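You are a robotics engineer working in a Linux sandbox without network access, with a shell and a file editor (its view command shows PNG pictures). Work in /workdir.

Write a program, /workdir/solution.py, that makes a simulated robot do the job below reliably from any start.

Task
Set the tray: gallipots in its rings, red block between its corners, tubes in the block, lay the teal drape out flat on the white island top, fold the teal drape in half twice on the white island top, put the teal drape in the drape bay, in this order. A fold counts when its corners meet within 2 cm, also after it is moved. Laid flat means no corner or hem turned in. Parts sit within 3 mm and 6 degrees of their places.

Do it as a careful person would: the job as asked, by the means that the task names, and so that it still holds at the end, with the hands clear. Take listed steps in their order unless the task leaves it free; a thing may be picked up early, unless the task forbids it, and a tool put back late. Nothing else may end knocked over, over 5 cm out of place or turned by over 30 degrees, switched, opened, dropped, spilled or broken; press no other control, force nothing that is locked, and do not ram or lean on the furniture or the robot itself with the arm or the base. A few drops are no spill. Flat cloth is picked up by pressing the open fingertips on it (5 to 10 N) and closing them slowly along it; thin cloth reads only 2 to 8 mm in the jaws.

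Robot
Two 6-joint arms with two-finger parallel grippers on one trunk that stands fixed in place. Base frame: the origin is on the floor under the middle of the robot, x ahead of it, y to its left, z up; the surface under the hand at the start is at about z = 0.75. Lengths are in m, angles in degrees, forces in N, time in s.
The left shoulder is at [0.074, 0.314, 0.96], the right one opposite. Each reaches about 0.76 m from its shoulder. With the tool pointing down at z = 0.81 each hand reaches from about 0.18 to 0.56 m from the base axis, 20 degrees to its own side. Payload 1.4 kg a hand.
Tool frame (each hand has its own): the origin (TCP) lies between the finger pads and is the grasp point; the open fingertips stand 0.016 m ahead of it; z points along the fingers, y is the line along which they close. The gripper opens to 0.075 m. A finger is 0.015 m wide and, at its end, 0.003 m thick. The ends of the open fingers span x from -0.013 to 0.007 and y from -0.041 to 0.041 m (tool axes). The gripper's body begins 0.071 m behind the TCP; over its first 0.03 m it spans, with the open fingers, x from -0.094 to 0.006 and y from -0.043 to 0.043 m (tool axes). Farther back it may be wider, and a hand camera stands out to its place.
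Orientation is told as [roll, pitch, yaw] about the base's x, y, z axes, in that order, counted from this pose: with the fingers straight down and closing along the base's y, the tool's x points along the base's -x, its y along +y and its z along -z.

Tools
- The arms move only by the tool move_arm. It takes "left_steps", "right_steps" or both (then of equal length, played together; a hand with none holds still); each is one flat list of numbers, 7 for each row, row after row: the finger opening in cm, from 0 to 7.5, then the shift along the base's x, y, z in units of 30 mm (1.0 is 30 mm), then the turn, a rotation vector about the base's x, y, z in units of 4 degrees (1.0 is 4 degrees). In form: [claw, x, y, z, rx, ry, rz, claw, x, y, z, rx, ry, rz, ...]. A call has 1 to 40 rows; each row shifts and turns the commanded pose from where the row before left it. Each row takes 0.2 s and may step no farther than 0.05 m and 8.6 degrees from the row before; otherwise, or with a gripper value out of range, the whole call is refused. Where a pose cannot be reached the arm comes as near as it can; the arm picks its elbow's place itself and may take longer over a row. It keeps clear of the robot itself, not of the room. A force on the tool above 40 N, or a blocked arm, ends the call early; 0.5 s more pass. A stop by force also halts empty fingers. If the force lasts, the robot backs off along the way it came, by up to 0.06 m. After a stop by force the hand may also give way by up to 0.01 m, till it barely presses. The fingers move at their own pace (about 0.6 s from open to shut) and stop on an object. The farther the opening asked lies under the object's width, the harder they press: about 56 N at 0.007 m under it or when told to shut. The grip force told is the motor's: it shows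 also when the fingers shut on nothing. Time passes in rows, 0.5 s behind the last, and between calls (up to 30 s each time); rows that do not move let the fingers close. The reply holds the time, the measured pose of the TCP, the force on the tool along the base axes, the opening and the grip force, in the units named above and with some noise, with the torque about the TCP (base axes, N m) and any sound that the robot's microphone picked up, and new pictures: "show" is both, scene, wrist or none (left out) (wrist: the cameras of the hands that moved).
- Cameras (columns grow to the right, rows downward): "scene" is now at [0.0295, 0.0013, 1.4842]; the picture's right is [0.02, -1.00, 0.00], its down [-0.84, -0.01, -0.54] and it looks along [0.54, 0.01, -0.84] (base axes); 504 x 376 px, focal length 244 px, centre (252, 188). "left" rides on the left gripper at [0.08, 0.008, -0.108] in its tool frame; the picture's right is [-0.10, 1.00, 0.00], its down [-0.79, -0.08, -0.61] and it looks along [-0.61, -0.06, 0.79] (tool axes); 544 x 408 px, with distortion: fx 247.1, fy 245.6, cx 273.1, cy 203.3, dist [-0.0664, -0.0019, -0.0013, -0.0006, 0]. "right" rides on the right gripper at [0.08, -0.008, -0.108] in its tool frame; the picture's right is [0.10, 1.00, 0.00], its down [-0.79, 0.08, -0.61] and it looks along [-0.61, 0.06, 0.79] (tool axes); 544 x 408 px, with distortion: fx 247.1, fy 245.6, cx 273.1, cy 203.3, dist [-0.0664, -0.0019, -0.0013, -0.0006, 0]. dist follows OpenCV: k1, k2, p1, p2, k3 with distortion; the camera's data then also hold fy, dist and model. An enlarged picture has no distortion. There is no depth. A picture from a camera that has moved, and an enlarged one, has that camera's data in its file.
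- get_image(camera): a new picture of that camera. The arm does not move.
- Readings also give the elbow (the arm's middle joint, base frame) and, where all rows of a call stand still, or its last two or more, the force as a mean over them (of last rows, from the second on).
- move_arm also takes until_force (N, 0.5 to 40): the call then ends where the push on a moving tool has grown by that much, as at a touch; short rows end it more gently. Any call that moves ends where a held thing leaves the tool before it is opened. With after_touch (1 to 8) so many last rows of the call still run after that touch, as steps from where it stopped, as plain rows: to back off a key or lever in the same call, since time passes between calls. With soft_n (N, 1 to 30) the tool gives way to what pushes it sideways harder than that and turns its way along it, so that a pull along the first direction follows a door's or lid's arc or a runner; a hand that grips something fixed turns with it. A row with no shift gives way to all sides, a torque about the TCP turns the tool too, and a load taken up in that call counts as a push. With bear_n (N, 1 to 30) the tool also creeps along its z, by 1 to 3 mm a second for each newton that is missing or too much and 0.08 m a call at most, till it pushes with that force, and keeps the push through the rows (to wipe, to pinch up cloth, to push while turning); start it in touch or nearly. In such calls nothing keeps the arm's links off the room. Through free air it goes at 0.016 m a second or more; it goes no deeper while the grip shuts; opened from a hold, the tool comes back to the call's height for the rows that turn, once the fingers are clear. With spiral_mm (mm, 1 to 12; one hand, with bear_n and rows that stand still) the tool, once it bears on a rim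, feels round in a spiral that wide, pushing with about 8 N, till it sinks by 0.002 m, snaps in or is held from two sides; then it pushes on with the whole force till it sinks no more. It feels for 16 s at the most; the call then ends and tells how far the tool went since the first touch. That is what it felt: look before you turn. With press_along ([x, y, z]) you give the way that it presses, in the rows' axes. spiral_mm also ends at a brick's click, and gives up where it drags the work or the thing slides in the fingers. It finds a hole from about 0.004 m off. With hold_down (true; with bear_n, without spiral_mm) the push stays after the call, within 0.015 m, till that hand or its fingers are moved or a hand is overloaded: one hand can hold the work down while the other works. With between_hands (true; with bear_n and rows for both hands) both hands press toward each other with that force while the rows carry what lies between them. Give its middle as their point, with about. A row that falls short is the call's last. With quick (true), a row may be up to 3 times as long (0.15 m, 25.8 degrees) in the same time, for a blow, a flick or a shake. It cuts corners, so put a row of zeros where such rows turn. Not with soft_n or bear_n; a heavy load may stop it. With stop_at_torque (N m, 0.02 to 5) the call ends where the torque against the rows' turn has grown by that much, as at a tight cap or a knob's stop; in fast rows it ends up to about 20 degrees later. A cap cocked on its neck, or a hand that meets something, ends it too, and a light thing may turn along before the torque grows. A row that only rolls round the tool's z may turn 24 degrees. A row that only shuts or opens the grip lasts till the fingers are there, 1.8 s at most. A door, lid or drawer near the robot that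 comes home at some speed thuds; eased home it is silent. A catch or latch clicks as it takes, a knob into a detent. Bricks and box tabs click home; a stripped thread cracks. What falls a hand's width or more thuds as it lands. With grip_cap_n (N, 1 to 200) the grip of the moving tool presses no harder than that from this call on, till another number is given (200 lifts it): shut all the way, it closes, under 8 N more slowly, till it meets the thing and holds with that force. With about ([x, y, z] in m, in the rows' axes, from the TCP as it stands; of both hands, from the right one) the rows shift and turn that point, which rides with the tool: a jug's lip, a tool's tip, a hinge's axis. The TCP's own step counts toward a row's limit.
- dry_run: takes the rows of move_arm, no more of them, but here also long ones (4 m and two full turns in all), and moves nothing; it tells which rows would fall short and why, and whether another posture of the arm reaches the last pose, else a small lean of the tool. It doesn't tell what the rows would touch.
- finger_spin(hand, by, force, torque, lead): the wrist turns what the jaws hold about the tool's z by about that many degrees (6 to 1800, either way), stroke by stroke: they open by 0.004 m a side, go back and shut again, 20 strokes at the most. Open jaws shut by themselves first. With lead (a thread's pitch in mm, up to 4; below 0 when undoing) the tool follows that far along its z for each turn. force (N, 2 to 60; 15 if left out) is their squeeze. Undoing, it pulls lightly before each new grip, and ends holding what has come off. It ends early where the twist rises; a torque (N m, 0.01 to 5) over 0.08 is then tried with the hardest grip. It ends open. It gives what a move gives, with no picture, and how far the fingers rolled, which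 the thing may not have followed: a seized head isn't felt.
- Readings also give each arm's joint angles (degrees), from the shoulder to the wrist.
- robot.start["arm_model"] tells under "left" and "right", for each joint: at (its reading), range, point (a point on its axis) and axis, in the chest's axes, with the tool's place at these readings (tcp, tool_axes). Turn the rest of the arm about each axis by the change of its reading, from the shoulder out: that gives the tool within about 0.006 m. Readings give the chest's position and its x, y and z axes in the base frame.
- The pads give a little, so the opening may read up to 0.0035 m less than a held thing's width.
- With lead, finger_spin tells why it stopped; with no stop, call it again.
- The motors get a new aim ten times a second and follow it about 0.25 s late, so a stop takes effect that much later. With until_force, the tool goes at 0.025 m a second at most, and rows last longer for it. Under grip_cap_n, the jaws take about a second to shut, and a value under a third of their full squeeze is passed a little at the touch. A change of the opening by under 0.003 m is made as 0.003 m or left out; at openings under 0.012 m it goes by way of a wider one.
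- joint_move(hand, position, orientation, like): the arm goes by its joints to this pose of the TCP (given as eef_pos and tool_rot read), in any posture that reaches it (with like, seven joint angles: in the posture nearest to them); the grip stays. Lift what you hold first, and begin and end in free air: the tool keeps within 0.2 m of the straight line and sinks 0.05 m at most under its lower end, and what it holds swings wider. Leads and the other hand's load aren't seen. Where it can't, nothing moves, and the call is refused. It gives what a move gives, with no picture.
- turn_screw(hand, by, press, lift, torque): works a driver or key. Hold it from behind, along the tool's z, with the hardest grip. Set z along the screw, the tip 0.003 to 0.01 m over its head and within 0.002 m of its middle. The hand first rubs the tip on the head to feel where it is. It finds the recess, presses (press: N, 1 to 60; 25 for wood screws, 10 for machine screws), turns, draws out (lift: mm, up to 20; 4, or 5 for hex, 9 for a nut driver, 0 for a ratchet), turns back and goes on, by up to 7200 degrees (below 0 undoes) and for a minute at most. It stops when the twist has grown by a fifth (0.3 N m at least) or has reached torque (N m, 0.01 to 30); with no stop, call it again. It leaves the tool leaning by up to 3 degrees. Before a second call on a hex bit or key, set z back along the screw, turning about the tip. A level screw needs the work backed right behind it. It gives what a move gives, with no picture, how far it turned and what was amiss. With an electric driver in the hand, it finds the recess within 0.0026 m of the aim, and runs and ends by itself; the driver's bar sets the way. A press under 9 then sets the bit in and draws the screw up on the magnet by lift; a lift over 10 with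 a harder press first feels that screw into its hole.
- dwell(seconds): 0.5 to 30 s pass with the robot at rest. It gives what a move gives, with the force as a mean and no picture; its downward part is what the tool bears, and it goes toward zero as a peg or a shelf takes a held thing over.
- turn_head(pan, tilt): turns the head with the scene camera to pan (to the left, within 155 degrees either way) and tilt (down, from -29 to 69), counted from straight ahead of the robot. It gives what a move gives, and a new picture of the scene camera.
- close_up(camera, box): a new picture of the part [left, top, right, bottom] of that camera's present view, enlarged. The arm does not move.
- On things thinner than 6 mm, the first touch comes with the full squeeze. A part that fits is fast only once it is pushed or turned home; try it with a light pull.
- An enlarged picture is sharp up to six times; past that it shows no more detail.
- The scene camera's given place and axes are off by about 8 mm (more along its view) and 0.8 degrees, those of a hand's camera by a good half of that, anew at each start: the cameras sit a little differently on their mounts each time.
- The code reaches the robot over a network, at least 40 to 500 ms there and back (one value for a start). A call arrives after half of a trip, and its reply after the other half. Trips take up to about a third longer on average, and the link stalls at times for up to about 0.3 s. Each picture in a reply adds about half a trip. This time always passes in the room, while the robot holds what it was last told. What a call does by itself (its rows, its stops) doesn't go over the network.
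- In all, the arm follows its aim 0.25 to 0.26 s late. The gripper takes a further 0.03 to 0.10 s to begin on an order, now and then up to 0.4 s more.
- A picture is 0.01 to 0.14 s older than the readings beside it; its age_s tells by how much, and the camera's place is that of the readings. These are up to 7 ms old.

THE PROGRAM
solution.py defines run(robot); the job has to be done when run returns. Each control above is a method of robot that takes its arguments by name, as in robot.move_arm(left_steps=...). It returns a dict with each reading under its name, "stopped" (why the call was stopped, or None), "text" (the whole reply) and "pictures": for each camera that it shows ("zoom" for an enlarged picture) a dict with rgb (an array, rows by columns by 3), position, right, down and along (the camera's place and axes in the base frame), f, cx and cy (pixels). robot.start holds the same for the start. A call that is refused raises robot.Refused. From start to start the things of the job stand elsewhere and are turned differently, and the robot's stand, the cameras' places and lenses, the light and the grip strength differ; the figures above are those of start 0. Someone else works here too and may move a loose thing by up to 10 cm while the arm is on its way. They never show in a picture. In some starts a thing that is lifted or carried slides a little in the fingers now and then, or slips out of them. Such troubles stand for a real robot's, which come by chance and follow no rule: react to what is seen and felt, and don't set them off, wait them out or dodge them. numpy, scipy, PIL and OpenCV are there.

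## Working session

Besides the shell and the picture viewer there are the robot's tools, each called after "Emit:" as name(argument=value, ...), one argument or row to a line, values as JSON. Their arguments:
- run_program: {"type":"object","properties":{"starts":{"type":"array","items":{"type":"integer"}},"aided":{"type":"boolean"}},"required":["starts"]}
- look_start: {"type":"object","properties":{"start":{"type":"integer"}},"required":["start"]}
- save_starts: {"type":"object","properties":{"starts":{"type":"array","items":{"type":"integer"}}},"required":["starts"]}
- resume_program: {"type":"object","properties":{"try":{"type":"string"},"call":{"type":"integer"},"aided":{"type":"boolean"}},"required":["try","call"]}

Start 0 reads:
time: 0.0
left_eef_pos: [0.2185, 0.5089, 0.9623]
left_tool_rot: [0.4, 0.8, 0.3]
left_contact_force: [0.8, 0.0, 0.0]
left_torque: [-0.02, 0.02, -0.02]
left_width: 0.0749
left_grasp_force: 0.1
left_joint angles: [-45.4, 4.6, 0.0, 104.0, 71.6, 90.9, -45.2]
left_elbow: [0.0889, 0.3291, 1.2229]
right_eef_pos: [0.2703, -0.0496, 0.9634]
right_tool_rot: [-0.1, -0.8, 0.3]
right_contact_force: [-0.8, 0.1, 0.0]
right_torque: [0.01, 0.0, 0.04]
right_width: 0.0749
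right_grasp_force: 0.0
right_joint angles: [44.9, 18.3, 0.0, 86.9, 74.3, 90.6, 44.6]
right_elbow: [0.1331, -0.227, 1.211]
chest position: [-0.0, 0.0, 0.9602]
chest axes: [[1.0, 0.0, 0.0], [0.0, 1.0, 0.0], [0.0, 0.0, 1.0]]
head pan, tilt: [1.0, 57.1]
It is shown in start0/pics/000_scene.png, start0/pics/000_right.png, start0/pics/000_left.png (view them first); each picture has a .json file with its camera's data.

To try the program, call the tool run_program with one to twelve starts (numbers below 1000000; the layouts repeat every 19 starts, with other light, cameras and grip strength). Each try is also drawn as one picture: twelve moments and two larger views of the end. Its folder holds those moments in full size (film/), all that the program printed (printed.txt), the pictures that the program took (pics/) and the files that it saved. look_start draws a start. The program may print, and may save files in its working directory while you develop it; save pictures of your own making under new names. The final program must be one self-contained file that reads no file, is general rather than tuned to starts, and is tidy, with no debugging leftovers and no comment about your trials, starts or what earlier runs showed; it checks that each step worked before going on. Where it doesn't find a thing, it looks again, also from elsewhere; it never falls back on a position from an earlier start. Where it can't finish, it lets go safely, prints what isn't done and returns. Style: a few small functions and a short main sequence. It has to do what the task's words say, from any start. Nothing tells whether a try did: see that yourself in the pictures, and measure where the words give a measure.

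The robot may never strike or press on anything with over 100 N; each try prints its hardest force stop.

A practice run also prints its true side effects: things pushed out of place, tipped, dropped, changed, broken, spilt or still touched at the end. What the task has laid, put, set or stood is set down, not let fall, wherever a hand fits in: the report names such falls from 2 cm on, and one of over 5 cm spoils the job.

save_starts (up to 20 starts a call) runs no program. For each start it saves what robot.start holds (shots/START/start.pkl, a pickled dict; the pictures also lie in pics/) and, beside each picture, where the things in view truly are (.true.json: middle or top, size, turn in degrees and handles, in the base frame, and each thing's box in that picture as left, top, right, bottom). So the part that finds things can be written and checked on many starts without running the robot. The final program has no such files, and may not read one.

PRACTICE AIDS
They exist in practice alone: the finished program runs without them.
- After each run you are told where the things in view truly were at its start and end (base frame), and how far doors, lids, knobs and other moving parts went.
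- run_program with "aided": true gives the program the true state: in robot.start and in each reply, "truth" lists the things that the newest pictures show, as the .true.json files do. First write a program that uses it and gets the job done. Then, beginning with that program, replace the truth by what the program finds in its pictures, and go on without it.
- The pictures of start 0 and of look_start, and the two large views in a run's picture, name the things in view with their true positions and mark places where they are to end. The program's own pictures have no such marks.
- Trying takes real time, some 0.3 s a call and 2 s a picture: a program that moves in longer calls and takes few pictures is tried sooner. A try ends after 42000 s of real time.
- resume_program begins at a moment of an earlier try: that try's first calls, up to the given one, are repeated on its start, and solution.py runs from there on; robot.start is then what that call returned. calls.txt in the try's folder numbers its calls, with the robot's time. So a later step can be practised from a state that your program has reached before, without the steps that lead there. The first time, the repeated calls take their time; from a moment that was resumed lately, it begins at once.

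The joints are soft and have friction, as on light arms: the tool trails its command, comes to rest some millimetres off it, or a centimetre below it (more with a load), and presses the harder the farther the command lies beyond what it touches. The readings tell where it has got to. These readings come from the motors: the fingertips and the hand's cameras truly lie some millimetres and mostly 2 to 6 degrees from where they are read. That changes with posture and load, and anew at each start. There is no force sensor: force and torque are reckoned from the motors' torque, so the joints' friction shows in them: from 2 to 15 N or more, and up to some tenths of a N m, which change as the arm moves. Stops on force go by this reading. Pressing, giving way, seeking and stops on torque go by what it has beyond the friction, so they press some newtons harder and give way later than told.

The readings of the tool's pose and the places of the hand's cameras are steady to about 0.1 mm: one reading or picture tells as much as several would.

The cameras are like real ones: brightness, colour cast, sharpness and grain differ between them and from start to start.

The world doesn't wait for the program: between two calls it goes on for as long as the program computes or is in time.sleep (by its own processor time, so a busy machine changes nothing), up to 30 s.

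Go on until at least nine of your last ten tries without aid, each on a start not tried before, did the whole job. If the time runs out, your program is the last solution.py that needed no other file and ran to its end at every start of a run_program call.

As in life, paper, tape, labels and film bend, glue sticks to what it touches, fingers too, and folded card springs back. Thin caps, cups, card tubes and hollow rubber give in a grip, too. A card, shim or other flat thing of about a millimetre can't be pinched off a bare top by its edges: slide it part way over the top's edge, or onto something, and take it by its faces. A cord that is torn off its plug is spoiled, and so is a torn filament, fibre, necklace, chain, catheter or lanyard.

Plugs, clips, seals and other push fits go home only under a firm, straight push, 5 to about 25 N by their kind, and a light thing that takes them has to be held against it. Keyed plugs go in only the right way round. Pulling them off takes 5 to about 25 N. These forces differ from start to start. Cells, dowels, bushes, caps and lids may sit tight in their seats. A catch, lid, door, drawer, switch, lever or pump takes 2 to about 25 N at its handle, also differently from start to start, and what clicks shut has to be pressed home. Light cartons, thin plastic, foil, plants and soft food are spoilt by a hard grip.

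```bash
cd /workdir; ls -laR . | head -50; cat start0/pics/*.json; nproc; free -g; python3 -c "import cv2, numpy, scipy; print(cv2.__version__, numpy.__version__, scipy.__version__)"; python3 --version; pip list 2>/dev/null
```

```text
.:
total 16
drwxr-xr-x  4 agent agent 4096 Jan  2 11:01 .
drwxr-xr-x 22 root  root  4096 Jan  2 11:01 ..
drwxr-xr-x  2 agent agent 4096 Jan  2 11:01 pics
drwxr-xr-x  3 agent agent 4096 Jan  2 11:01 start0

./pics:
total 8
drwxr-xr-x 2 agent agent 4096 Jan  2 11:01 .
drwxr-xr-x 4 agent agent 4096 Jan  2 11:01 ..

./start0:
total 12
drwxr-xr-x 3 agent agent 4096 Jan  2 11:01 .
drwxr-xr-x 4 agent agent 4096 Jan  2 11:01 ..
drwxr-xr-x 2 agent agent 4096 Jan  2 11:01 pics

./start0/pics:
total 944
drwxr-xr-x 2 agent agent   4096 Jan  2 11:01 .
drwxr-xr-x 3 agent agent   4096 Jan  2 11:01 ..
-rw-r--r-- 1 agent agent    280 Jan  1  1970 000_left.json
-rw-r--r-- 1 agent agent 293490 Jan  1  1970 000_left.png
-rw-r--r-- 1 agent agent    278 Jan  1  1970 000_right.json
-rw-r--r-- 1 agent agent 333587 Jan  1  1970 000_right.png
-rw-r--r-- 1 agent agent    196 Jan  1  1970 000_scene.json
-rw-r--r-- 1 agent agent 312438 Jan  1  1970 000_scene.png
{"position": [0.1407, 0.5151, 1.0717], "right": [0.0922, 0.9957, 0.0059], "down": [0.7959, -0.0773, 0.6005], "along": [0.5984, -0.0507, -0.7996], "f": 247.1, "cx": 273.1, "cy": 203.3, "fy": 245.6, "dist": [-0.0664, -0.0019, -0.0013, -0.0006, 0], "model": "radial", "age_s": 0.125}{"position": [0.1903, -0.0566, 1.069], "right": [-0.1041, 0.9945, -0.0032], "down": [0.7777, 0.0834, 0.6231], "along": [0.62, 0.0624, -0.7821], "f": 247.1, "cx": 273.1, "cy": 203.3, "fy": 245.6, "dist": [-0.0664, -0.0019, -0.0013, -0.0006, 0], "model": "radial", "age_s": 0.134}{"position": [0.0295, 0.0013, 1.4842], "right": [0.017, -0.9999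, 0.0], "down": [-0.8396, -0.0143, -0.543], "along": [0.5429, 0.0092, -0.8397], "f": 244.1, "cx": 252.0, "cy": 188.0, "age_s": 0.123}2
               total        used        free      shared  buff/cache   available
Mem:               3           0           3           0           0           3
Swap:              0           0           0
4.12.0 2.3.5 1.16.1
Python 3.13.15
```

View /workdir/start0/pics/000_scene.png

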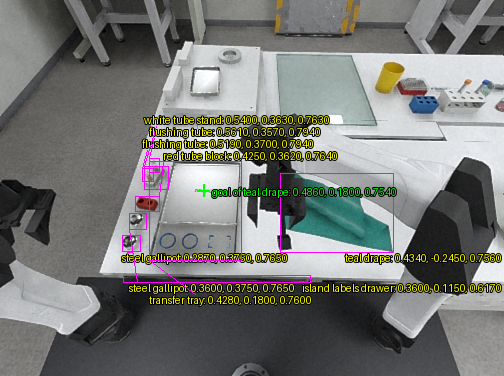

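View /workdir/start0/pics/000_right.png

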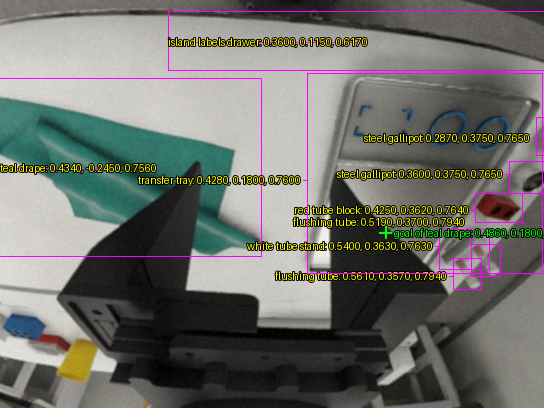

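View /workdir/start0/pics/000_left.png

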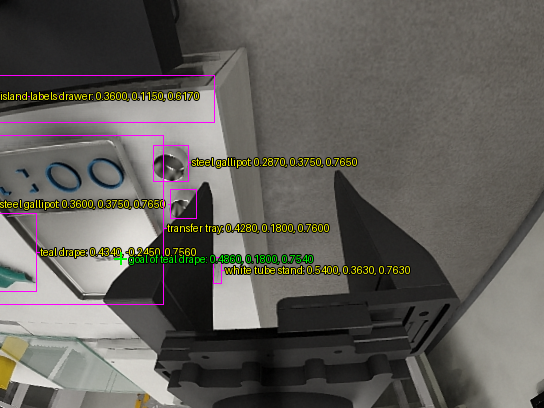

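Emit:
save_starts(
  starts=[0,1,2,3,4,5,6,7,8,9,10,11,12,13,14,15,16,17,18],
)

```text
shots/0: start.pkl, pics/000_scene.true.json, pics/000_right.true.json, pics/000_left.true.json
shots/1: start.pkl, pics/000_scene.true.json, pics/000_right.true.json, pics/000_left.true.json
shots/2: start.pkl, pics/000_scene.true.json, pics/000_right.true.json, pics/000_left.true.json
shots/3: start.pkl, pics/000_scene.true.json, pics/000_right.true.json, pics/000_left.true.json
shots/4: start.pkl, pics/000_scene.true.json, pics/000_right.true.json, pics/000_left.true.json
shots/5: start.pkl, pics/000_scene.true.json, pics/000_right.true.json, pics/000_left.true.json
shots/6: start.pkl, pics/000_scene.true.json, pics/000_right.true.json, pics/000_left.true.json
shots/7: start.pkl, pics/000_scene.true.json, pics/000_right.true.json, pics/000_left.true.json
shots/8: start.pkl, pics/000_scene.true.json, pics/000_right.true.json, pics/000_left.true.json
shots/9: start.pkl, pics/000_scene.true.json, pics/000_right.true.json, pics/000_left.true.json
shots/10: start.pkl, pics/000_scene.true.json, pics/000_right.true.json, pics/000_left.true.json
shots/11: start.pkl, pics/000_scene.true.json, pics/000_right.true.json, pics/000_left.true.json
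shots/12: start.pkl, pics/000_scene.true.json, pics/000_right.true.json, pics/000_left.true.json
shots/13: start.pkl, pics/000_scene.true.json, pics/000_right.true.json, pics/000_left.true.json
shots/14: start.pkl, pics/000_scene.true.json, pics/000_right.true.json, pics/000_left.true.json
shots/15: start.pkl, pics/000_scene.true.json, pics/000_right.true.json, pics/000_left.true.json
shots/16: start.pkl, pics/000_scene.true.json, pics/000_right.true.json, pics/000_left.true.json
shots/17: start.pkl, pics/000_scene.true.json, pics/000_right.true.json, pics/000_left.true.json
shots/18: start.pkl, pics/000_scene.true.json, pics/000_right.true.json, pics/000_left.true.json
```

```bash
cd /workdir; ls -R shots/0; cat shots/0/pics/000_scene.true.json; echo; python3 -c "
import pickle
s=pickle.load(open('shots/0/start.pkl','rb'))
for k,v in s.items():
    if k=='pictures':
        for c,p in v.items():
            print(c,{a:(b if a!='rgb' else b.shape) for a,b in p.items()})
    else: print(k,repr(v))
"
```

```text
shots/0:
pics
start.pkl

shots/0/pics:
000_left.json
000_left.png
000_left.true.json
000_right.json
000_right.png
000_right.true.json
000_scene.json
000_scene.png
000_scene.true.json
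{"time_s": 0.0, "things": [{"name": "steel gallipot", "centre": [0.287, 0.375, 0.765], "size": [0.042, 0.042, 0.03], "yaw": -32.0, "tilt": 0, "foot_top_z": [0.75, 0.78], "box": [122, 235, 140, 251]}, {"name": "steel gallipot", "centre": [0.36, 0.375, 0.765], "size": [0.042, 0.042, 0.03], "yaw": -90.0, "tilt": 0, "foot_top_z": [0.75, 0.78], "box": [129, 213, 146, 229]}, {"name": "red tube block", "centre": [0.425, 0.362, 0.764], "size": [0.06, 0.032, 0.028], "yaw": -100.0, "tilt": 0, "foot_top_z": [0.75, 0.778], "box": [135, 196, 159, 211]}, {"name": "flushing tube", "centre": [0.519, 0.37, 0.794], "size": [0.018, 0.018, 0.08], "yaw": -107.0, "tilt": 0, "foot_top_z": [0.754, 0.834], "box": [142, 168, 153, 181]}, {"name": "flushing tube", "centre": [0.561, 0.357, 0.794], "size": [0.018, 0.018, 0.08], "yaw": -107.0, "tilt": 0, "foot_top_z": [0.754, 0.834], "box": [149, 158, 159, 172]}, {"name": "teal drape", "centre": [0.434, -0.245, 0.756], "corners": [[0.354, -0.088, 0.751], [0.28, -0.433, 0.751], [0.496, -0.38, 0.751], [0.569, -0.05, 0.751]], "top_z": 0.772, "own_corners": [[0.354, -0.088, 0.751], [0.28, -0.433, 0.751], [0.496, -0.38, 0.751], [0.569, -0.05, 0.751]], "lies_open": 0.48, "box": [280, 173, 393, 252]}, {"name": "white island top", "top": [0.475, -0.165, 0.75], "size": [1.21, 0.53], "yaw": -90.0}, {"name": "drape bay", "top": [0.486, 0.18, 0.754], "size": [0.25, 0.244], "yaw": -90.0}, {"name": "transfer tray", "centre": [0.428, 0.18, 0.76], "size": [0.26, 0.37, 0.02], "yaw": -90.0, "tilt": 0, "foot_top_z": [0.75, 0.77], "box": [149, 161, 241, 260]}, {"name": "island labels drawer", "centre": [0.36, 0.115, 0.617], "handles": [[0.2, 0.115, 0.707]], "moves": "slides", "axis": [-1.0, 0.0, 0.0], "now": 0.0, "shut_open": [0.0, 0.361], "box": [123, 275, 310, 282]}, {"name":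 "white tube stand", "centre": [0.54, 0.363, 0.763], "size": [0.052, 0.084, 0.026], "yaw": -107.0, "tilt": 0, "foot_top_z": [0.75, 0.776], "box": [144, 166, 168, 189]}]}
stopped None
text 'time: 0.0\nleft_eef_pos: [0.2185, 0.5089, 0.9623]\nleft_tool_rot: [0.4, 0.8, 0.3]\nleft_contact_force: [0.8, 0.0, 0.0]\nleft_torque: [-0.02, 0.02, -0.02]\nleft_width: 0.0749\nleft_grasp_force: 0.1\nleft_joint angles: [-45.4, 4.6, 0.0, 104.0, 71.6, 90.9, -45.2]\nleft_elbow: [0.0889, 0.3291, 1.2229]\nright_eef_pos: [0.2703, -0.0496, 0.9634]\nright_tool_rot: [-0.1, -0.8, 0.3]\nright_contact_force: [-0.8, 0.1, 0.0]\nright_torque: [0.01, 0.0, 0.04]\nright_width: 0.0749\nright_grasp_force: 0.0\nright_joint angles: [44.9, 18.3, 0.0, 86.9, 74.3, 90.6, 44.6]\nright_elbow: [0.1331, -0.227, 1.211]\nchest position: [-0.0, 0.0, 0.9602]\nchest axes: [[1.0, 0.0, 0.0], [0.0, 1.0, 0.0], [0.0, 0.0, 1.0]]\nhead pan, tilt: [1.0, 57.1]'
time 0.0
left_eef_pos [0.2185, 0.5089, 0.9623]
left_tool_rot [0.4, 0.8, 0.3]
left_contact_force [0.8, 0.0, 0.0]
left_torque [-0.02, 0.02, -0.02]
left_width 0.0749
left_grasp_force 0.1
left_joint angles [-45.4, 4.6, 0.0, 104.0, 71.6, 90.9, -45.2]
left_elbow [0.0889, 0.3291, 1.2229]
right_eef_pos [0.2703, -0.0496, 0.9634]
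right_tool_rot [-0.1, -0.8, 0.3]
right_contact_force [-0.8, 0.1, 0.0]
right_torque [0.01, 0.0, 0.04]
right_width 0.0749
right_grasp_force 0.0
right_joint angles [44.9, 18.3, 0.0, 86.9, 74.3, 90.6, 44.6]
right_elbow [0.1331, -0.227, 1.211]
chest position [-0.0, 0.0, 0.9602]
chest axes [[1.0, 0.0, 0.0], [0.0, 1.0, 0.0], [0.0, 0.0, 1.0]]
head pan, tilt [1.0, 57.1]
scene {'position': array([2.9500e-02, 1.3000e-03, 1.4842e+00]), 'right': array([ 0.017 , -0.9999,  0.    ]), 'down': array([-0.8396, -0.0143, -0.543 ]), 'along': array([ 0.5429,  0.0092, -0.8397]), 'f': 244.1, 'cx': 252.0, 'cy': 188.0, 'age_s': 0.123, 'rgb': (376, 504, 3)}
right {'position': array([ 0.1903, -0.0566,  1.069 ]), 'right': array([-0.1041,  0.9945, -0.0032]), 'down': array([0.7777, 0.0834, 0.6231]), 'along': array([ 0.62  ,  0.0624, -0.7821]), 'f': 247.1, 'cx': 273.1, 'cy': 203.3, 'fy': 245.6, 'dist': array([-0.0664, -0.0019, -0.0013, -0.0006,  0.    ]), 'model': 'radial', 'age_s': 0.134, 'rgb': (408, 544, 3)}
left {'position': array([0.1407, 0.5151, 1.0717]), 'right': array([0.0922, 0.9957, 0.0059]), 'down': array([ 0.7959, -0.0773,  0.6005]), 'along': array([ 0.5984, -0.0507, -0.7996]), 'f': 247.1, 'cx': 273.1, 'cy': 203.3, 'fy': 245.6, 'dist': array([-0.0664, -0.0019, -0.0013, -0.0006,  0.    ]), 'model': 'radial', 'age_s': 0.125, 'rgb': (408, 544, 3)}
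arm_model {'left': {'at': [-45.43, 4.57, 0.0, 104.05, 71.65, 90.86, -45.17], 'range': [[-148.0, 173.0], [-88.0, 118.0], [0.0, 0.0], [2.0, 175.0], [-88.0, 88.0], [2.0, 178.0], [-118.0, 118.0]], 'point': [[0.06, 0.3, -0.0409], [0.0741, 0.3142, 0.0], [0.0741, 0.3142, 0.0], [0.0888, 0.3292, 0.2632], [0.2652, 0.5083, 0.2418], [0.2926, 0.5362, 0.1676], [0.2644, 0.5083, 0.1325]], 'axis': [[0.0, 0.0, -1.0], [-0.7124, 0.7018, 0.0], [0.0, 0.0, 0.0], [-0.7124, 0.7018, 0.0], [-0.7124, 0.7018, 0.0], [0.7018, 0.7124, -0.0046], [0.0139, -0.0073, 0.9999]], 'slides': [False, False, False, False, False, False, False], 'tcp': [0.2186, 0.509, 0.0022], 'tool_axes': [[-0.9999, -0.0046, 0.0139], [-0.0044, 1.0, 0.0073], [-0.0139, 0.0073, -0.9999]]}, 'right': {'at': [44.9, 18.29, 0.0, 86.86, 74.35, 90.64, 44.56], 'range': [[-148.0, 173.0], [-88.0, 118.0], [0.0, 0.0], [2.0, 175.0], [-88.0, 88.0], [2.0, 178.0], [-118.0, 118.0]], 'point': [[0.06, -0.3, -0.0409], [0.0741, -0.2859, 0.0], [0.0741, -0.2859, 0.0], [0.1328, -0.2274, 0.2507], [0.3114, -0.0494, 0.2446], [0.3399, -0.021, 0.1709], [0.3124, -0.049, 0.1353]], 'axis': [[0.0, 0.0, 1.0], [-0.7059, 0.7083, 0.0], [0.0, 0.0, 0.0], [-0.7059, 0.7083, 0.0], [-0.7059, 0.7083, 0.0], [-0.7083, -0.7059, -0.0088], [0.0141, -0.0017, -0.9999]], 'slides': [False, False, False, False, False, False, False], 'tcp': [0.2703, -0.0495, 0.0036], 'tool_axes': [[-0.9999, -0.0059, -0.0141], [-0.0059, 1.0, -0.0018], [0.0141, -0.0017, -0.9999]]}}
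```

```bash
cd /workdir; mkdir -p tmp; python3 -c "
import cv2, numpy as np
ims=[cv2.imread(f'shots/{i}/pics/000_scene.png') for i in range(19)]
ims.append(np.zeros_like(ims[0]))
for i,im in enumerate(ims): cv2.putText(im,str(i),(5,25),0,1,(0,0,255),2)
cv2.imwrite('tmp/a.png',np.vstack([np.hstack(ims[r*3:r*3+3]) for r in range(3)]))
cv2.imwrite('tmp/b.png',np.vstack([np.hstack(ims[9+r*3:9+r*3+3]) for r in range(3)]))
"
```

```text
(no output)
```

View /workdir/tmp/a.png

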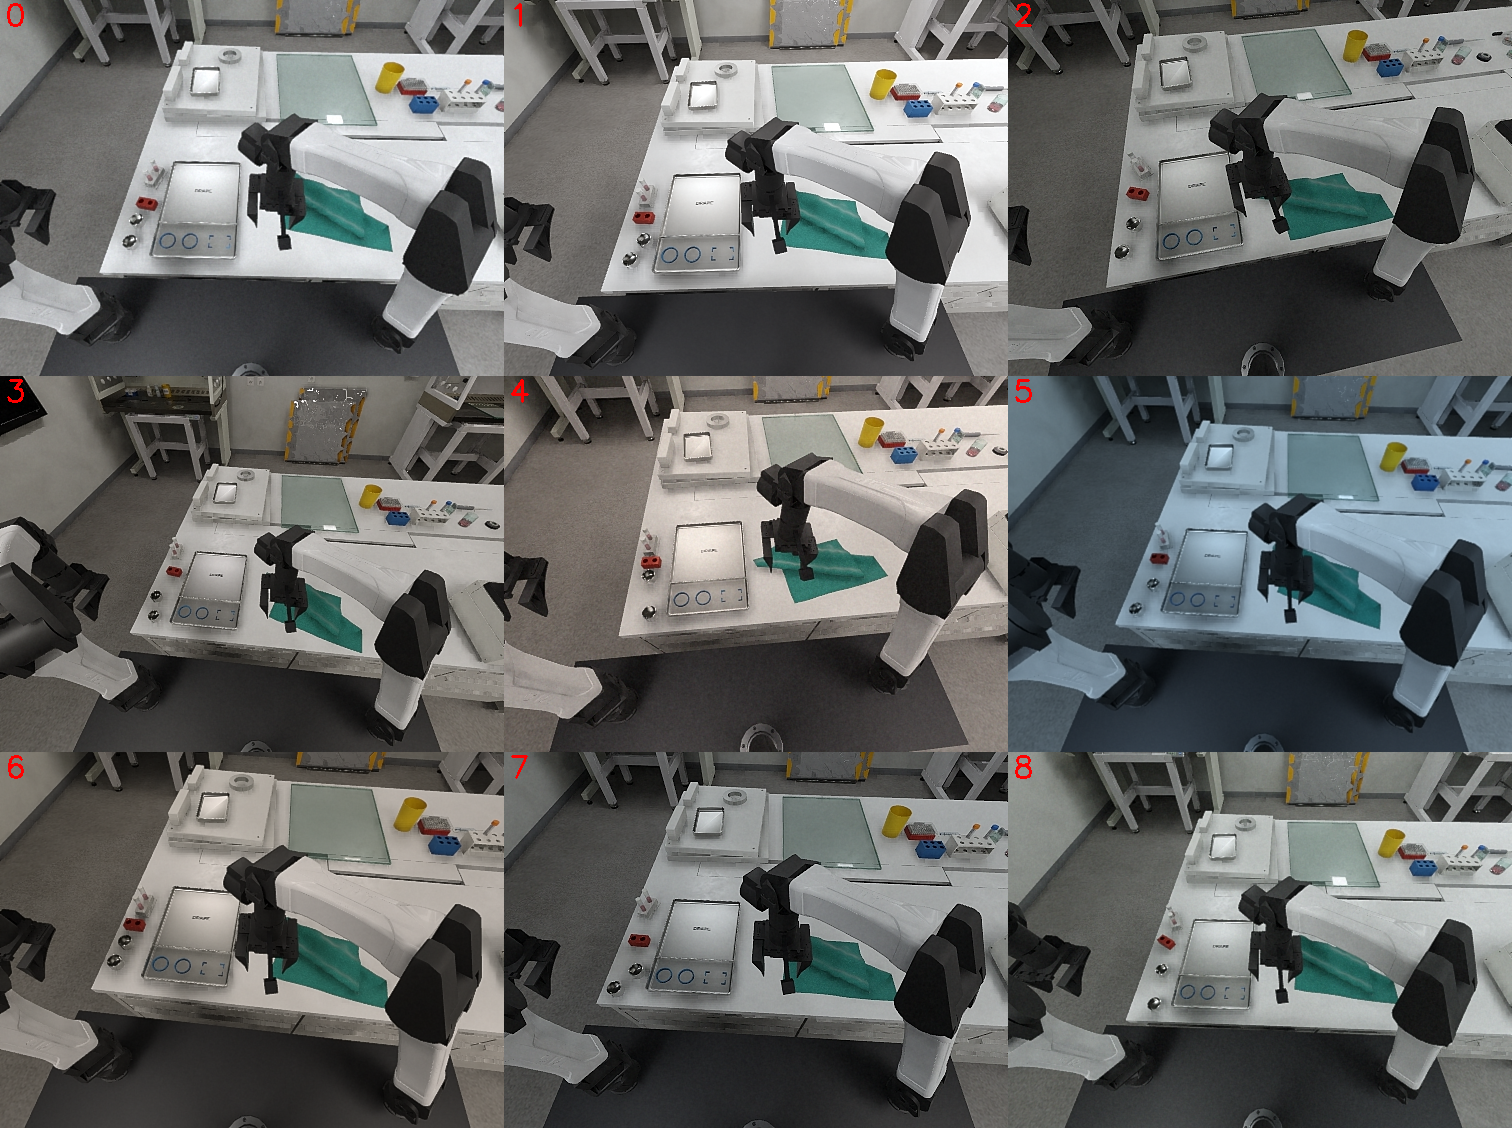

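View /workdir/tmp/b.png

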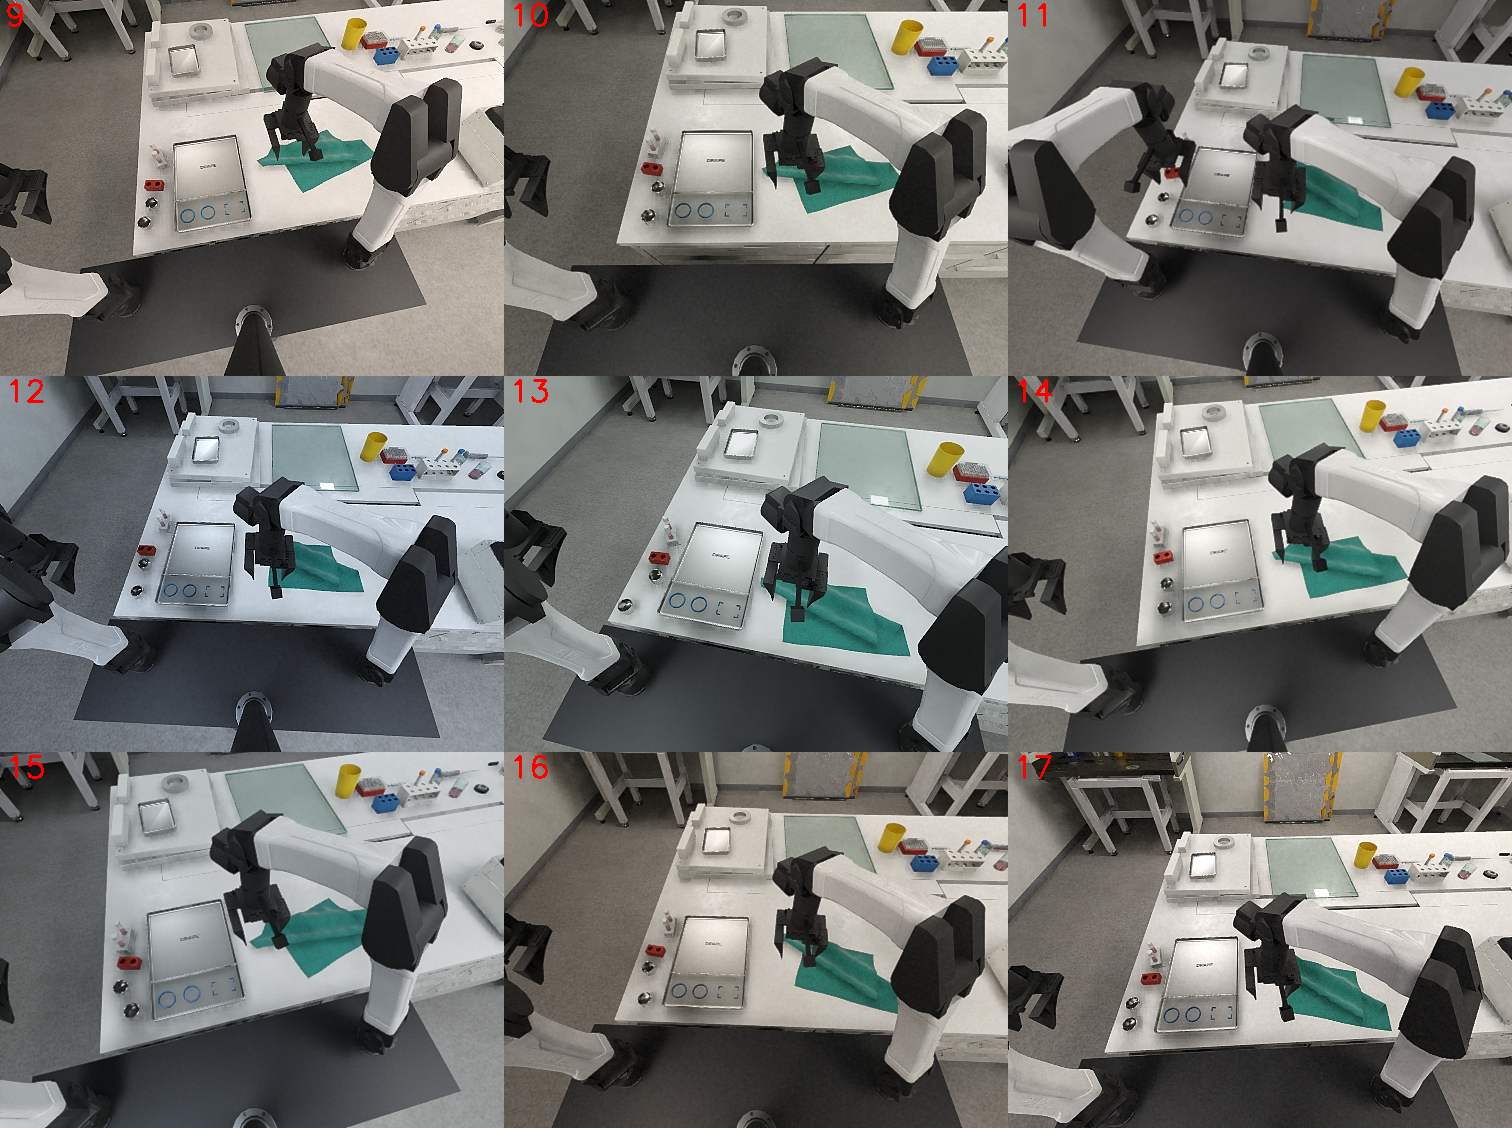

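```bash
cd /workdir; cat > tmp/tr.py <<'E'
import json,pickle,numpy as np
for i in range(19):
    t={}
    s=pickle.load(open(f'shots/{i}/start.pkl','rb'))
    print('==',i,'L',s['left_eef_pos'],s['left_tool_rot'],'R',s['right_eef_pos'],s['right_tool_rot'],s['head pan, tilt'],'f',s['pictures']['scene']['f'],s['pictures']['left']['f'],s['pictures']['right']['f'])
    for th in json.load(open(f'shots/{i}/pics/000_scene.true.json'))['things']:
        n=th['name']
        if n=='teal drape':
            c=np.array(th['own_corners'])
            print('  ',n,th['centre'],c.tolist(),th['top_z'],th['lies_open'],np.round(np.linalg.norm(c-np.roll(c,1,0),axis=1),3))
        elif 'drawer' in n: pass
        else: print('  ',n,th.get('centre',th.get('top')),th.get('size'),th.get('yaw'))
E
python3 tmp/tr.py
```

```text
== 0 L [0.2185, 0.5089, 0.9623] [0.4, 0.8, 0.3] R [0.2703, -0.0496, 0.9634] [-0.1, -0.8, 0.3] [1.0, 57.1] f 244.1 247.1 247.1
   steel gallipot [0.287, 0.375, 0.765] [0.042, 0.042, 0.03] -32.0
   steel gallipot [0.36, 0.375, 0.765] [0.042, 0.042, 0.03] -90.0
   red tube block [0.425, 0.362, 0.764] [0.06, 0.032, 0.028] -100.0
   flushing tube [0.519, 0.37, 0.794] [0.018, 0.018, 0.08] -107.0
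   flushing tube [0.561, 0.357, 0.794] [0.018, 0.018, 0.08] -107.0
   teal drape [0.434, -0.245, 0.756] [[0.354, -0.088, 0.751], [0.28, -0.433, 0.751], [0.496, -0.38, 0.751], [0.569, -0.05, 0.751]] 0.772 0.48 [0.218 0.353 0.222 0.338]
   white island top [0.475, -0.165, 0.75] [1.21, 0.53] -90.0
   drape bay [0.486, 0.18, 0.754] [0.25, 0.244] -90.0
   transfer tray [0.428, 0.18, 0.76] [0.26, 0.37, 0.02] -90.0
   white tube stand [0.54, 0.363, 0.763] [0.052, 0.084, 0.026] -107.0
== 1 L [0.22, 0.5091, 0.9626] [0.3, -0.3, 0.1] R [0.2703, -0.0293, 0.965] [1.0, 0.0, 0.3] [-1.3, 54.8] f 243.7 247.1 247.1
   steel gallipot [0.282, 0.377, 0.765] [0.042, 0.042, 0.03] 84.0
   steel gallipot [0.344, 0.351, 0.765] [0.042, 0.042, 0.03] -84.0
   red tube block [0.429, 0.376, 0.764] [0.06, 0.032, 0.028] -93.0
   flushing tube [0.496, 0.386, 0.794] [0.018, 0.018, 0.08] -88.0
   flushing tube [0.54, 0.387, 0.794] [0.018, 0.018, 0.08] -88.0
   teal drape [0.413, -0.225, 0.756] [[0.325, -0.072, 0.751], [0.269, -0.42, 0.751], [0.482, -0.356, 0.751], [0.538, -0.023, 0.752]] 0.772 0.47 [0.219 0.352 0.222 0.338]
   white island top [0.475, -0.165, 0.75] [1.21, 0.53] -90.0
   drape bay [0.486, 0.18, 0.754] [0.25, 0.244] -90.0
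   transfer tray [0.428, 0.18, 0.76] [0.26, 0.37, 0.02] -90.0
   white tube stand [0.518, 0.387, 0.763] [0.052, 0.084, 0.026] -88.0
== 2 L [0.2389, 0.491, 0.9622] [0.1, 0.9, 0.2] R [0.264, -0.0633, 0.9638] [-1.3, 0.4, 0.3] [-10.1, 59.2] f 238.8 247.1 247.1
   steel gallipot [0.286, 0.352, 0.765] [0.042, 0.042, 0.03] -104.0
   steel gallipot [0.37, 0.327, 0.765] [0.042, 0.042, 0.03] -84.0
   red tube block [0.484, 0.326, 0.764] [0.06, 0.032, 0.028] -111.0
   flushing tube [0.573, 0.314, 0.794] [0.018, 0.018, 0.08] -62.0
   flushing tube [0.612, 0.335, 0.794] [0.018, 0.018, 0.08] -62.0
   teal drape [0.353, -0.274, 0.756] [[0.236, -0.142, 0.751], [0.249, -0.494, 0.751], [0.446, -0.39, 0.751], [0.435, -0.053, 0.751]] 0.772 0.48 [0.218 0.352 0.223 0.337]
   white island top [0.475, -0.215, 0.75] [1.21, 0.53] -90.0
   drape bay [0.486, 0.13, 0.754] [0.25, 0.244] -90.0
   transfer tray [0.428, 0.13, 0.76] [0.26, 0.37, 0.02] -90.0
   white tube stand [0.593, 0.324, 0.763] [0.052, 0.084, 0.026] -62.0
== 3 L [0.2047, 0.5257, 0.9906] [1.7, 0.2, 0.1] R [0.2747, -0.0304, 0.9638] [0.5, -1.3, 0.2] [5.9, 51.8] f 201.7 247.1 247.1
   steel gallipot [0.314, 0.423, 0.765] [0.042, 0.042, 0.03] 122.0
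   steel gallipot [0.399, 0.449, 0.765] [0.042, 0.042, 0.03] -63.0
   red tube block [0.531, 0.421, 0.764] [0.06, 0.032, 0.028] -99.0
   flushing tube [0.629, 0.447, 0.794] [0.018, 0.018, 0.08] -86.0
   flushing tube [0.673, 0.45, 0.794] [0.018, 0.018, 0.08] -86.0
   teal drape [0.429, -0.178, 0.756] [[0.363, -0.015, 0.751], [0.259, -0.352, 0.751], [0.479, -0.318, 0.751], [0.58, 0.004, 0.751]] 0.772 0.47 [0.218 0.353 0.223 0.337]
   white island top [0.525, -0.115, 0.75] [1.21, 0.53] -90.0
   drape bay [0.536, 0.23, 0.754] [0.25, 0.244] -90.0
   transfer tray [0.478, 0.23, 0.76] [0.26, 0.37, 0.02] -90.0
== 4 L [0.241, 0.4917, 0.9847] [0.9, 0.7, 0.2] R [0.3204, -0.0994, 0.964] [-0.3, -0.8, 0.3] [-5.5, 58.2] f 236.5 247.1 247.1
   steel gallipot [0.306, 0.308, 0.765] [0.042, 0.042, 0.03] -158.0
   steel gallipot [0.438, 0.328, 0.765] [0.042, 0.042, 0.03] -105.0
   red tube block [0.497, 0.331, 0.764] [0.06, 0.032, 0.028] -91.0
   flushing tube [0.553, 0.345, 0.794] [0.018, 0.018, 0.08] -90.0
   flushing tube [0.597, 0.345, 0.794] [0.018, 0.018, 0.08] -90.0
   teal drape [0.443, -0.259, 0.756] [[0.305, -0.148, 0.751], [0.378, -0.493, 0.751], [0.554, -0.357, 0.751], [0.486, -0.026, 0.751]] 0.772 0.47 [0.218 0.353 0.222 0.338]
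   white island top [0.525, -0.215, 0.75] [1.21, 0.53] -90.0
   drape bay [0.536, 0.13, 0.754] [0.25, 0.244] -90.0
   transfer tray [0.478, 0.13, 0.76] [0.26, 0.37, 0.02] -90.0
   white tube stand [0.575, 0.345, 0.763] [0.052, 0.084, 0.026] -90.0
== 5 L [0.1991, 0.5173, 0.9632] [0.4, 0.2, 0.2] R [0.2724, -0.0291, 0.964] [0.1, -0.6, 0.4] [4.0, 57.3] f 234.3 247.1 247.1
   steel gallipot [0.297, 0.436, 0.765] [0.042, 0.042, 0.03] -108.0
   steel gallipot [0.391, 0.409, 0.765] [0.042, 0.042, 0.03] -100.0
   red tube block [0.505, 0.425, 0.764] [0.06, 0.032, 0.028] -90.0
   flushing tube [0.578, 0.427, 0.794] [0.018, 0.018, 0.08] -68.0
   flushing tube [0.619, 0.443, 0.794] [0.018, 0.018, 0.08] -68.0
   teal drape [0.461, -0.187, 0.756] [[0.399, -0.021, 0.751], [0.286, -0.355, 0.751], [0.508, -0.327, 0.751], [0.617, -0.009, 0.751]] 0.772 0.48 [0.218 0.353 0.224 0.336]
   white island top [0.525, -0.115, 0.75] [1.21, 0.53] -90.0
   drape bay [0.536, 0.23, 0.754] [0.25, 0.244] -90.0
   transfer tray [0.478, 0.23, 0.76] [0.26, 0.37, 0.02] -90.0
== 6 L [0.2012, 0.5204, 0.9622] [0.3, -0.1, 0.3] R [0.2723, 0.0001, 0.9652] [1.1, -0.1, 0.4] [5.7, 58.5] f 255.1 247.1 247.1
   steel gallipot [0.335, 0.45, 0.765] [0.042, 0.042, 0.03] -66.0
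   steel gallipot [0.407, 0.444, 0.765] [0.042, 0.042, 0.03] -100.0
   red tube block [0.478, 0.443, 0.764] [0.06, 0.032, 0.028] -91.0
   flushing tube [0.542, 0.437, 0.794] [0.018, 0.018, 0.08] -93.0
   flushing tube [0.586, 0.435, 0.794] [0.018, 0.018, 0.08] -93.0
   teal drape [0.432, -0.176, 0.756] [[0.348, -0.021, 0.751], [0.283, -0.368, 0.751], [0.497, -0.309, 0.751], [0.562, 0.022, 0.751]] 0.772 0.48 [0.218 0.353 0.222 0.337]
   white island top [0.525, -0.115, 0.75] [1.21, 0.53] -90.0
   drape bay [0.536, 0.23, 0.754] [0.25, 0.244] -90.0
   transfer tray [0.478, 0.23, 0.76] [0.26, 0.37, 0.02] -90.0
   white tube stand [0.564, 0.436, 0.763] [0.052, 0.084, 0.026] -93.0
== 7 L [0.2014, 0.5219, 0.9649] [1.1, -0.1, 0.3] R [0.2751, -0.0233, 0.9644] [0.4, -1.1, 0.2] [3.2, 57.4] f 252.4 247.1 247.1
   steel gallipot [0.292, 0.447, 0.765] [0.042, 0.042, 0.03] -98.0
   steel gallipot [0.354, 0.402, 0.765] [0.042, 0.042, 0.03] -90.0
   red tube block [0.469, 0.431, 0.764] [0.06, 0.032, 0.028] -92.0
   flushing tube [0.595, 0.449, 0.794] [0.018, 0.018, 0.08] -102.0
   flushing tube [0.638, 0.44, 0.794] [0.018, 0.018, 0.08] -102.0
   teal drape [0.428, -0.198, 0.756] [[0.322, -0.057, 0.751], [0.308, -0.41, 0.751], [0.512, -0.32, 0.751], [0.527, 0.017, 0.751]] 0.772 0.47 [0.218 0.353 0.223 0.337]
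   white island top [0.525, -0.115, 0.75] [1.21, 0.53] -90.0
   drape bay [0.536, 0.23, 0.754] [0.25, 0.244] -90.0
   transfer tray [0.478, 0.23, 0.76] [0.26, 0.37, 0.02] -90.0
== 8 L [0.2173, 0.509, 0.9627] [0.9, 0.9, 0.2] R [0.2714, -0.0221, 0.9644] [0.8, 0.1, 0.3] [2.6, 56.0] f 218.9 247.1 247.1
   steel gallipot [0.248, 0.361, 0.765] [0.042, 0.042, 0.03] -91.0
   steel gallipot [0.371, 0.371, 0.765] [0.042, 0.042, 0.03] -70.0
   red tube block [0.494, 0.393, 0.764] [0.06, 0.032, 0.028] -120.0
   flushing tube [0.58, 0.377, 0.794] [0.018, 0.018, 0.08] -67.0
   flushing tube [0.621, 0.395, 0.794] [0.018, 0.018, 0.08] -67.0
   teal drape [0.418, -0.247, 0.756] [[0.322, -0.099, 0.751], [0.283, -0.45, 0.751], [0.492, -0.375, 0.751], [0.533, -0.041, 0.751]] 0.772 0.48 [0.219 0.353 0.222 0.337]
   white island top [0.475, -0.165, 0.75] [1.21, 0.53] -90.0
   drape bay [0.486, 0.18, 0.754] [0.25, 0.244] -90.0
   transfer tray [0.428, 0.18, 0.76] [0.26, 0.37, 0.02] -90.0
   white tube stand [0.6, 0.386, 0.763] [0.052, 0.084, 0.026] -67.0
== 9 L [0.2594, 0.4694, 0.9933] [1.0, 0.4, 0.3] R [0.3512, -0.1799, 0.964] [0.9, -0.2, 0.1] [-9.9, 64.0] f 219.7 247.1 247.1
   steel gallipot [0.295, 0.306, 0.765] [0.042, 0.042, 0.03] -78.0
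   steel gallipot [0.361, 0.283, 0.765] [0.042, 0.042, 0.03] -91.0
   red tube block [0.435, 0.279, 0.764] [0.06, 0.032, 0.028] -99.0
   flushing tube [0.529, 0.255, 0.794] [0.018, 0.018, 0.08] -75.0
   flushing tube [0.571, 0.266, 0.794] [0.018, 0.018, 0.08] -75.0
   teal drape [0.462, -0.344, 0.756] [[0.314, -0.248, 0.751], [0.423, -0.584, 0.751], [0.583, -0.43, 0.751], [0.482, -0.108, 0.751]] 0.772 0.48 [0.219 0.353 0.222 0.337]
   white island top [0.475, -0.265, 0.75] [1.21, 0.53] -90.0
   drape bay [0.486, 0.08, 0.754] [0.25, 0.244] -90.0
   transfer tray [0.428, 0.08, 0.76] [0.26, 0.37, 0.02] -90.0
   white tube stand [0.55, 0.261, 0.763] [0.052, 0.084, 0.026] -75.0
== 10 L [0.2431, 0.4868, 0.9874] [0.7, 0.0, 0.2] R [0.3226, -0.0838, 0.9644] [1.2, -0.3, 0.1] [-1.1, 59.8] f 259.3 247.1 247.1
   steel gallipot [0.323, 0.312, 0.765] [0.042, 0.042, 0.03] 144.0
   steel gallipot [0.421, 0.3, 0.765] [0.042, 0.042, 0.03] -82.0
   red tube block [0.497, 0.337, 0.764] [0.06, 0.032, 0.028] -100.0
   flushing tube [0.571, 0.342, 0.794] [0.018, 0.018, 0.08] -99.0
   flushing tube [0.615, 0.335, 0.794] [0.018, 0.018, 0.08] -99.0
   teal drape [0.485, -0.261, 0.756] [[0.338, -0.164, 0.751], [0.444, -0.501, 0.751], [0.605, -0.347, 0.751], [0.507, -0.026, 0.751]] 0.772 0.47 [0.218 0.353 0.223 0.336]
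   white island top [0.525, -0.215, 0.75] [1.21, 0.53] -90.0
   drape bay [0.536, 0.13, 0.754] [0.25, 0.244] -90.0
   transfer tray [0.478, 0.13, 0.76] [0.26, 0.37, 0.02] -90.0
   white tube stand [0.593, 0.339, 0.763] [0.052, 0.084, 0.026] -99.0
== 11 L [0.3137, 0.3031, 0.9635] [0.6, -0.4, -0.8] R [0.2729, 0.0005, 0.9648] [0.5, -0.2, 0.3] [7.9, 59.2] f 217.9 247.1 247.1
   steel gallipot [0.26, 0.421, 0.765] [0.042, 0.042, 0.03] 161.0
   steel gallipot [0.35, 0.411, 0.765] [0.042, 0.042, 0.03] -94.0
   red tube block [0.465, 0.419, 0.764] [0.06, 0.032, 0.028] 109.0
   flushing tube [0.581, 0.422, 0.794] [0.018, 0.018, 0.08] -111.0
   flushing tube [0.623, 0.407, 0.794] [0.018, 0.018, 0.08] -111.0
   teal drape [0.469, -0.171, 0.756] [[0.376, -0.021, 0.751], [0.332, -0.371, 0.751], [0.543, -0.3, 0.751], [0.587, 0.035, 0.751]] 0.773 0.47 [0.218 0.353 0.223 0.338]
   white island top [0.475, -0.115, 0.75] [1.21, 0.53] -90.0
   drape bay [0.486, 0.23, 0.754] [0.25, 0.244] -90.0
   transfer tray [0.428, 0.23, 0.76] [0.26, 0.37, 0.02] -90.0
   white tube stand [0.602, 0.414, 0.763] [0.052, 0.084, 0.026] -111.0
== 12 L [0.1972, 0.5242, 0.9864] [1.3, 0.5, 0.1] R [0.2713, -0.03, 0.9642] [0.8, -0.1, 0.2] [2.9, 61.2] f 210.6 247.1 247.1
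   steel gallipot [0.283, 0.428, 0.765] [0.042, 0.042, 0.03] 62.0
   steel gallipot [0.395, 0.436, 0.765] [0.042, 0.042, 0.03] -93.0
   red tube block [0.462, 0.448, 0.764] [0.06, 0.032, 0.028] -90.0
   flushing tube [0.583, 0.406, 0.794] [0.018, 0.018, 0.08] -89.0
   flushing tube [0.627, 0.407, 0.794] [0.018, 0.018, 0.08] -89.0
   teal drape [0.436, -0.18, 0.756] [[0.328, -0.041, 0.751], [0.319, -0.394, 0.751], [0.522, -0.301, 0.751], [0.532, 0.036, 0.751]] 0.772 0.48 [0.218 0.353 0.223 0.337]
   white island top [0.475, -0.115, 0.75] [1.21, 0.53] -90.0
   drape bay [0.486, 0.23, 0.754] [0.25, 0.244] -90.0
   transfer tray [0.428, 0.23, 0.76] [0.26, 0.37, 0.02] -90.0
== 13 L [0.1934, 0.5264, 1.0138] [1.2, 0.7, 0.3] R [0.2718, -0.0093, 0.9645] [0.8, 0.1, 0.2] [10.7, 56.9] f 253.6 247.1 247.1
   steel gallipot [0.247, 0.454, 0.765] [0.042, 0.042, 0.03] 100.0
   steel gallipot [0.361, 0.408, 0.765] [0.042, 0.042, 0.03] -108.0
   red tube block [0.432, 0.428, 0.764] [0.06, 0.032, 0.028] -86.0
   flushing tube [0.516, 0.416, 0.794] [0.018, 0.018, 0.08] -62.0
   flushing tube [0.555, 0.437, 0.794] [0.018, 0.018, 0.08] -62.0
   teal drape [0.36, -0.146, 0.756] [[0.237, -0.018, 0.751], [0.267, -0.37, 0.751], [0.458, -0.257, 0.751], [0.432, 0.08, 0.751]] 0.772 0.47 [0.218 0.353 0.222 0.338]
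   white island top [0.475, -0.115, 0.75] [1.21, 0.53] -90.0
   drape bay [0.486, 0.23, 0.754] [0.25, 0.244] -90.0
   transfer tray [0.428, 0.23, 0.76] [0.26, 0.37, 0.02] -90.0
   white tube stand [0.535, 0.427, 0.763] [0.052, 0.084, 0.026] -62.0
== 14 L [0.2583, 0.471, 0.9636] [0.3, 1.3, 0.1] R [0.3013, -0.1434, 0.964] [0.9, -0.2, 0.0] [-9.6, 61.0] f 232.3 247.1 247.1
   steel gallipot [0.297, 0.261, 0.765] [0.042, 0.042, 0.03] -72.0
   steel gallipot [0.381, 0.255, 0.765] [0.042, 0.042, 0.03] 105.0
   red tube block [0.491, 0.275, 0.764] [0.06, 0.032, 0.028] -83.0
   flushing tube [0.564, 0.294, 0.794] [0.018, 0.018, 0.08] -93.0
   flushing tube [0.608, 0.292, 0.794] [0.018, 0.018, 0.08] -93.0
   teal drape [0.379, -0.332, 0.756] [[0.26, -0.202, 0.751], [0.279, -0.554, 0.751], [0.473, -0.445, 0.751], [0.458, -0.109, 0.751]] 0.772 0.47 [0.219 0.353 0.223 0.336]
   white island top [0.475, -0.265, 0.75] [1.21, 0.53] -90.0
   drape bay [0.486, 0.08, 0.754] [0.25, 0.244] -90.0
   transfer tray [0.428, 0.08, 0.76] [0.26, 0.37, 0.02] -90.0
   white tube stand [0.586, 0.293, 0.763] [0.052, 0.084, 0.026] -93.0
== 15 L [0.2576, 0.4693, 0.9636] [0.2, 1.3, 0.2] R [0.3169, -0.1028, 0.9642] [0.9, -0.3, 0.2] [-14.3, 59.8] f 257.9 247.1 247.1
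   steel gallipot [0.284, 0.257, 0.765] [0.042, 0.042, 0.03] -91.0
   steel gallipot [0.36, 0.287, 0.765] [0.042, 0.042, 0.03] 32.0
   red tube block [0.437, 0.266, 0.764] [0.06, 0.032, 0.028] -104.0
   flushing tube [0.498, 0.283, 0.794] [0.018, 0.018, 0.08] -99.0
   flushing tube [0.542, 0.276, 0.794] [0.018, 0.018, 0.08] -99.0
   teal drape [0.414, -0.339, 0.756] [[0.265, -0.245, 0.751], [0.379, -0.579, 0.751], [0.537, -0.422, 0.751], [0.43, -0.102, 0.751]] 0.772 0.48 [0.218 0.353 0.223 0.337]
   white island top [0.475, -0.265, 0.75] [1.21, 0.53] -90.0
   drape bay [0.486, 0.08, 0.754] [0.25, 0.244] -90.0
   transfer tray [0.428, 0.08, 0.76] [0.26, 0.37, 0.02] -90.0
   white tube stand [0.52, 0.279, 0.763] [0.052, 0.084, 0.026] -99.0
== 16 L [0.2142, 0.5054, 1.0316] [1.0, 0.6, 0.4] R [0.3244, -0.0863, 0.9646] [0.1, -0.9, 0.3] [2.5, 56.5] f 229.3 247.1 247.1
   steel gallipot [0.262, 0.363, 0.765] [0.042, 0.042, 0.03] -61.0
   steel gallipot [0.371, 0.385, 0.765] [0.042, 0.042, 0.03] -90.0
   red tube block [0.444, 0.384, 0.764] [0.06, 0.032, 0.028] -98.0
   flushing tube [0.533, 0.353, 0.794] [0.018, 0.018, 0.08] -83.0
   flushing tube [0.577, 0.358, 0.794] [0.018, 0.018, 0.08] -83.0
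   teal drape [0.407, -0.274, 0.756] [[0.333, -0.114, 0.751], [0.246, -0.456, 0.751], [0.464, -0.411, 0.751], [0.549, -0.084, 0.751]] 0.772 0.48 [0.218 0.353 0.223 0.338]
   white island top [0.475, -0.165, 0.75] [1.21, 0.53] -90.0
   drape bay [0.486, 0.18, 0.754] [0.25, 0.244] -90.0
   transfer tray [0.428, 0.18, 0.76] [0.26, 0.37, 0.02] -90.0
== 17 L [0.2172, 0.5081, 0.9621] [0.2, 0.4, 0.2] R [0.2681, -0.0542, 0.9636] [-0.3, -0.3, 0.2] [-2.0, 53.1] f 222.7 247.1 247.1
   steel gallipot [0.27, 0.384, 0.765] [0.042, 0.042, 0.03] -102.0
   steel gallipot [0.338, 0.396, 0.765] [0.042, 0.042, 0.03] 77.0
   red tube block [0.433, 0.363, 0.764] [0.06, 0.032, 0.028] -89.0
   flushing tube [0.504, 0.361, 0.794] [0.018, 0.018, 0.08] -74.0
   flushing tube [0.546, 0.373, 0.794] [0.018, 0.018, 0.08] -74.0
   teal drape [0.376, -0.252, 0.756] [[0.3, -0.092, 0.751], [0.216, -0.435, 0.751], [0.434, -0.387, 0.751], [0.516, -0.061, 0.751]] 0.772 0.48 [0.218 0.353 0.223 0.336]
   white island top [0.475, -0.165, 0.75] [1.21, 0.53] -90.0
   drape bay [0.486, 0.18, 0.754] [0.25, 0.244] -90.0
   transfer tray [0.428, 0.18, 0.76] [0.26, 0.37, 0.02] -90.0
   white tube stand [0.525, 0.367, 0.763] [0.052, 0.084, 0.026] -74.0
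== 18 L [0.2159, 0.5059, 1.0068] [0.7, 0.6, 0.5] R [0.2682, -0.0456, 0.9645] [0.9, 0.0, 0.3] [-4.4, 59.4] f 234.6 247.1 247.1
   steel gallipot [0.264, 0.394, 0.765] [0.042, 0.042, 0.03] 2.0
   steel gallipot [0.339, 0.383, 0.765] [0.042, 0.042, 0.03] -96.0
   red tube block [0.463, 0.364, 0.764] [0.06, 0.032, 0.028] -113.0
   flushing tube [0.559, 0.379, 0.794] [0.018, 0.018, 0.08] -73.0
   flushing tube [0.601, 0.392, 0.794] [0.018, 0.018, 0.08] -73.0
   teal drape [0.411, -0.253, 0.756] [[0.267, -0.152, 0.751], [0.363, -0.491, 0.751], [0.529, -0.342, 0.751], [0.439, -0.018, 0.751]] 0.772 0.48 [0.218 0.352 0.223 0.336]
   white island top [0.475, -0.165, 0.75] [1.21, 0.53] -90.0
   drape bay [0.486, 0.18, 0.754] [0.25, 0.244] -90.0
   transfer tray [0.428, 0.18, 0.76] [0.26, 0.37, 0.02] -90.0
```

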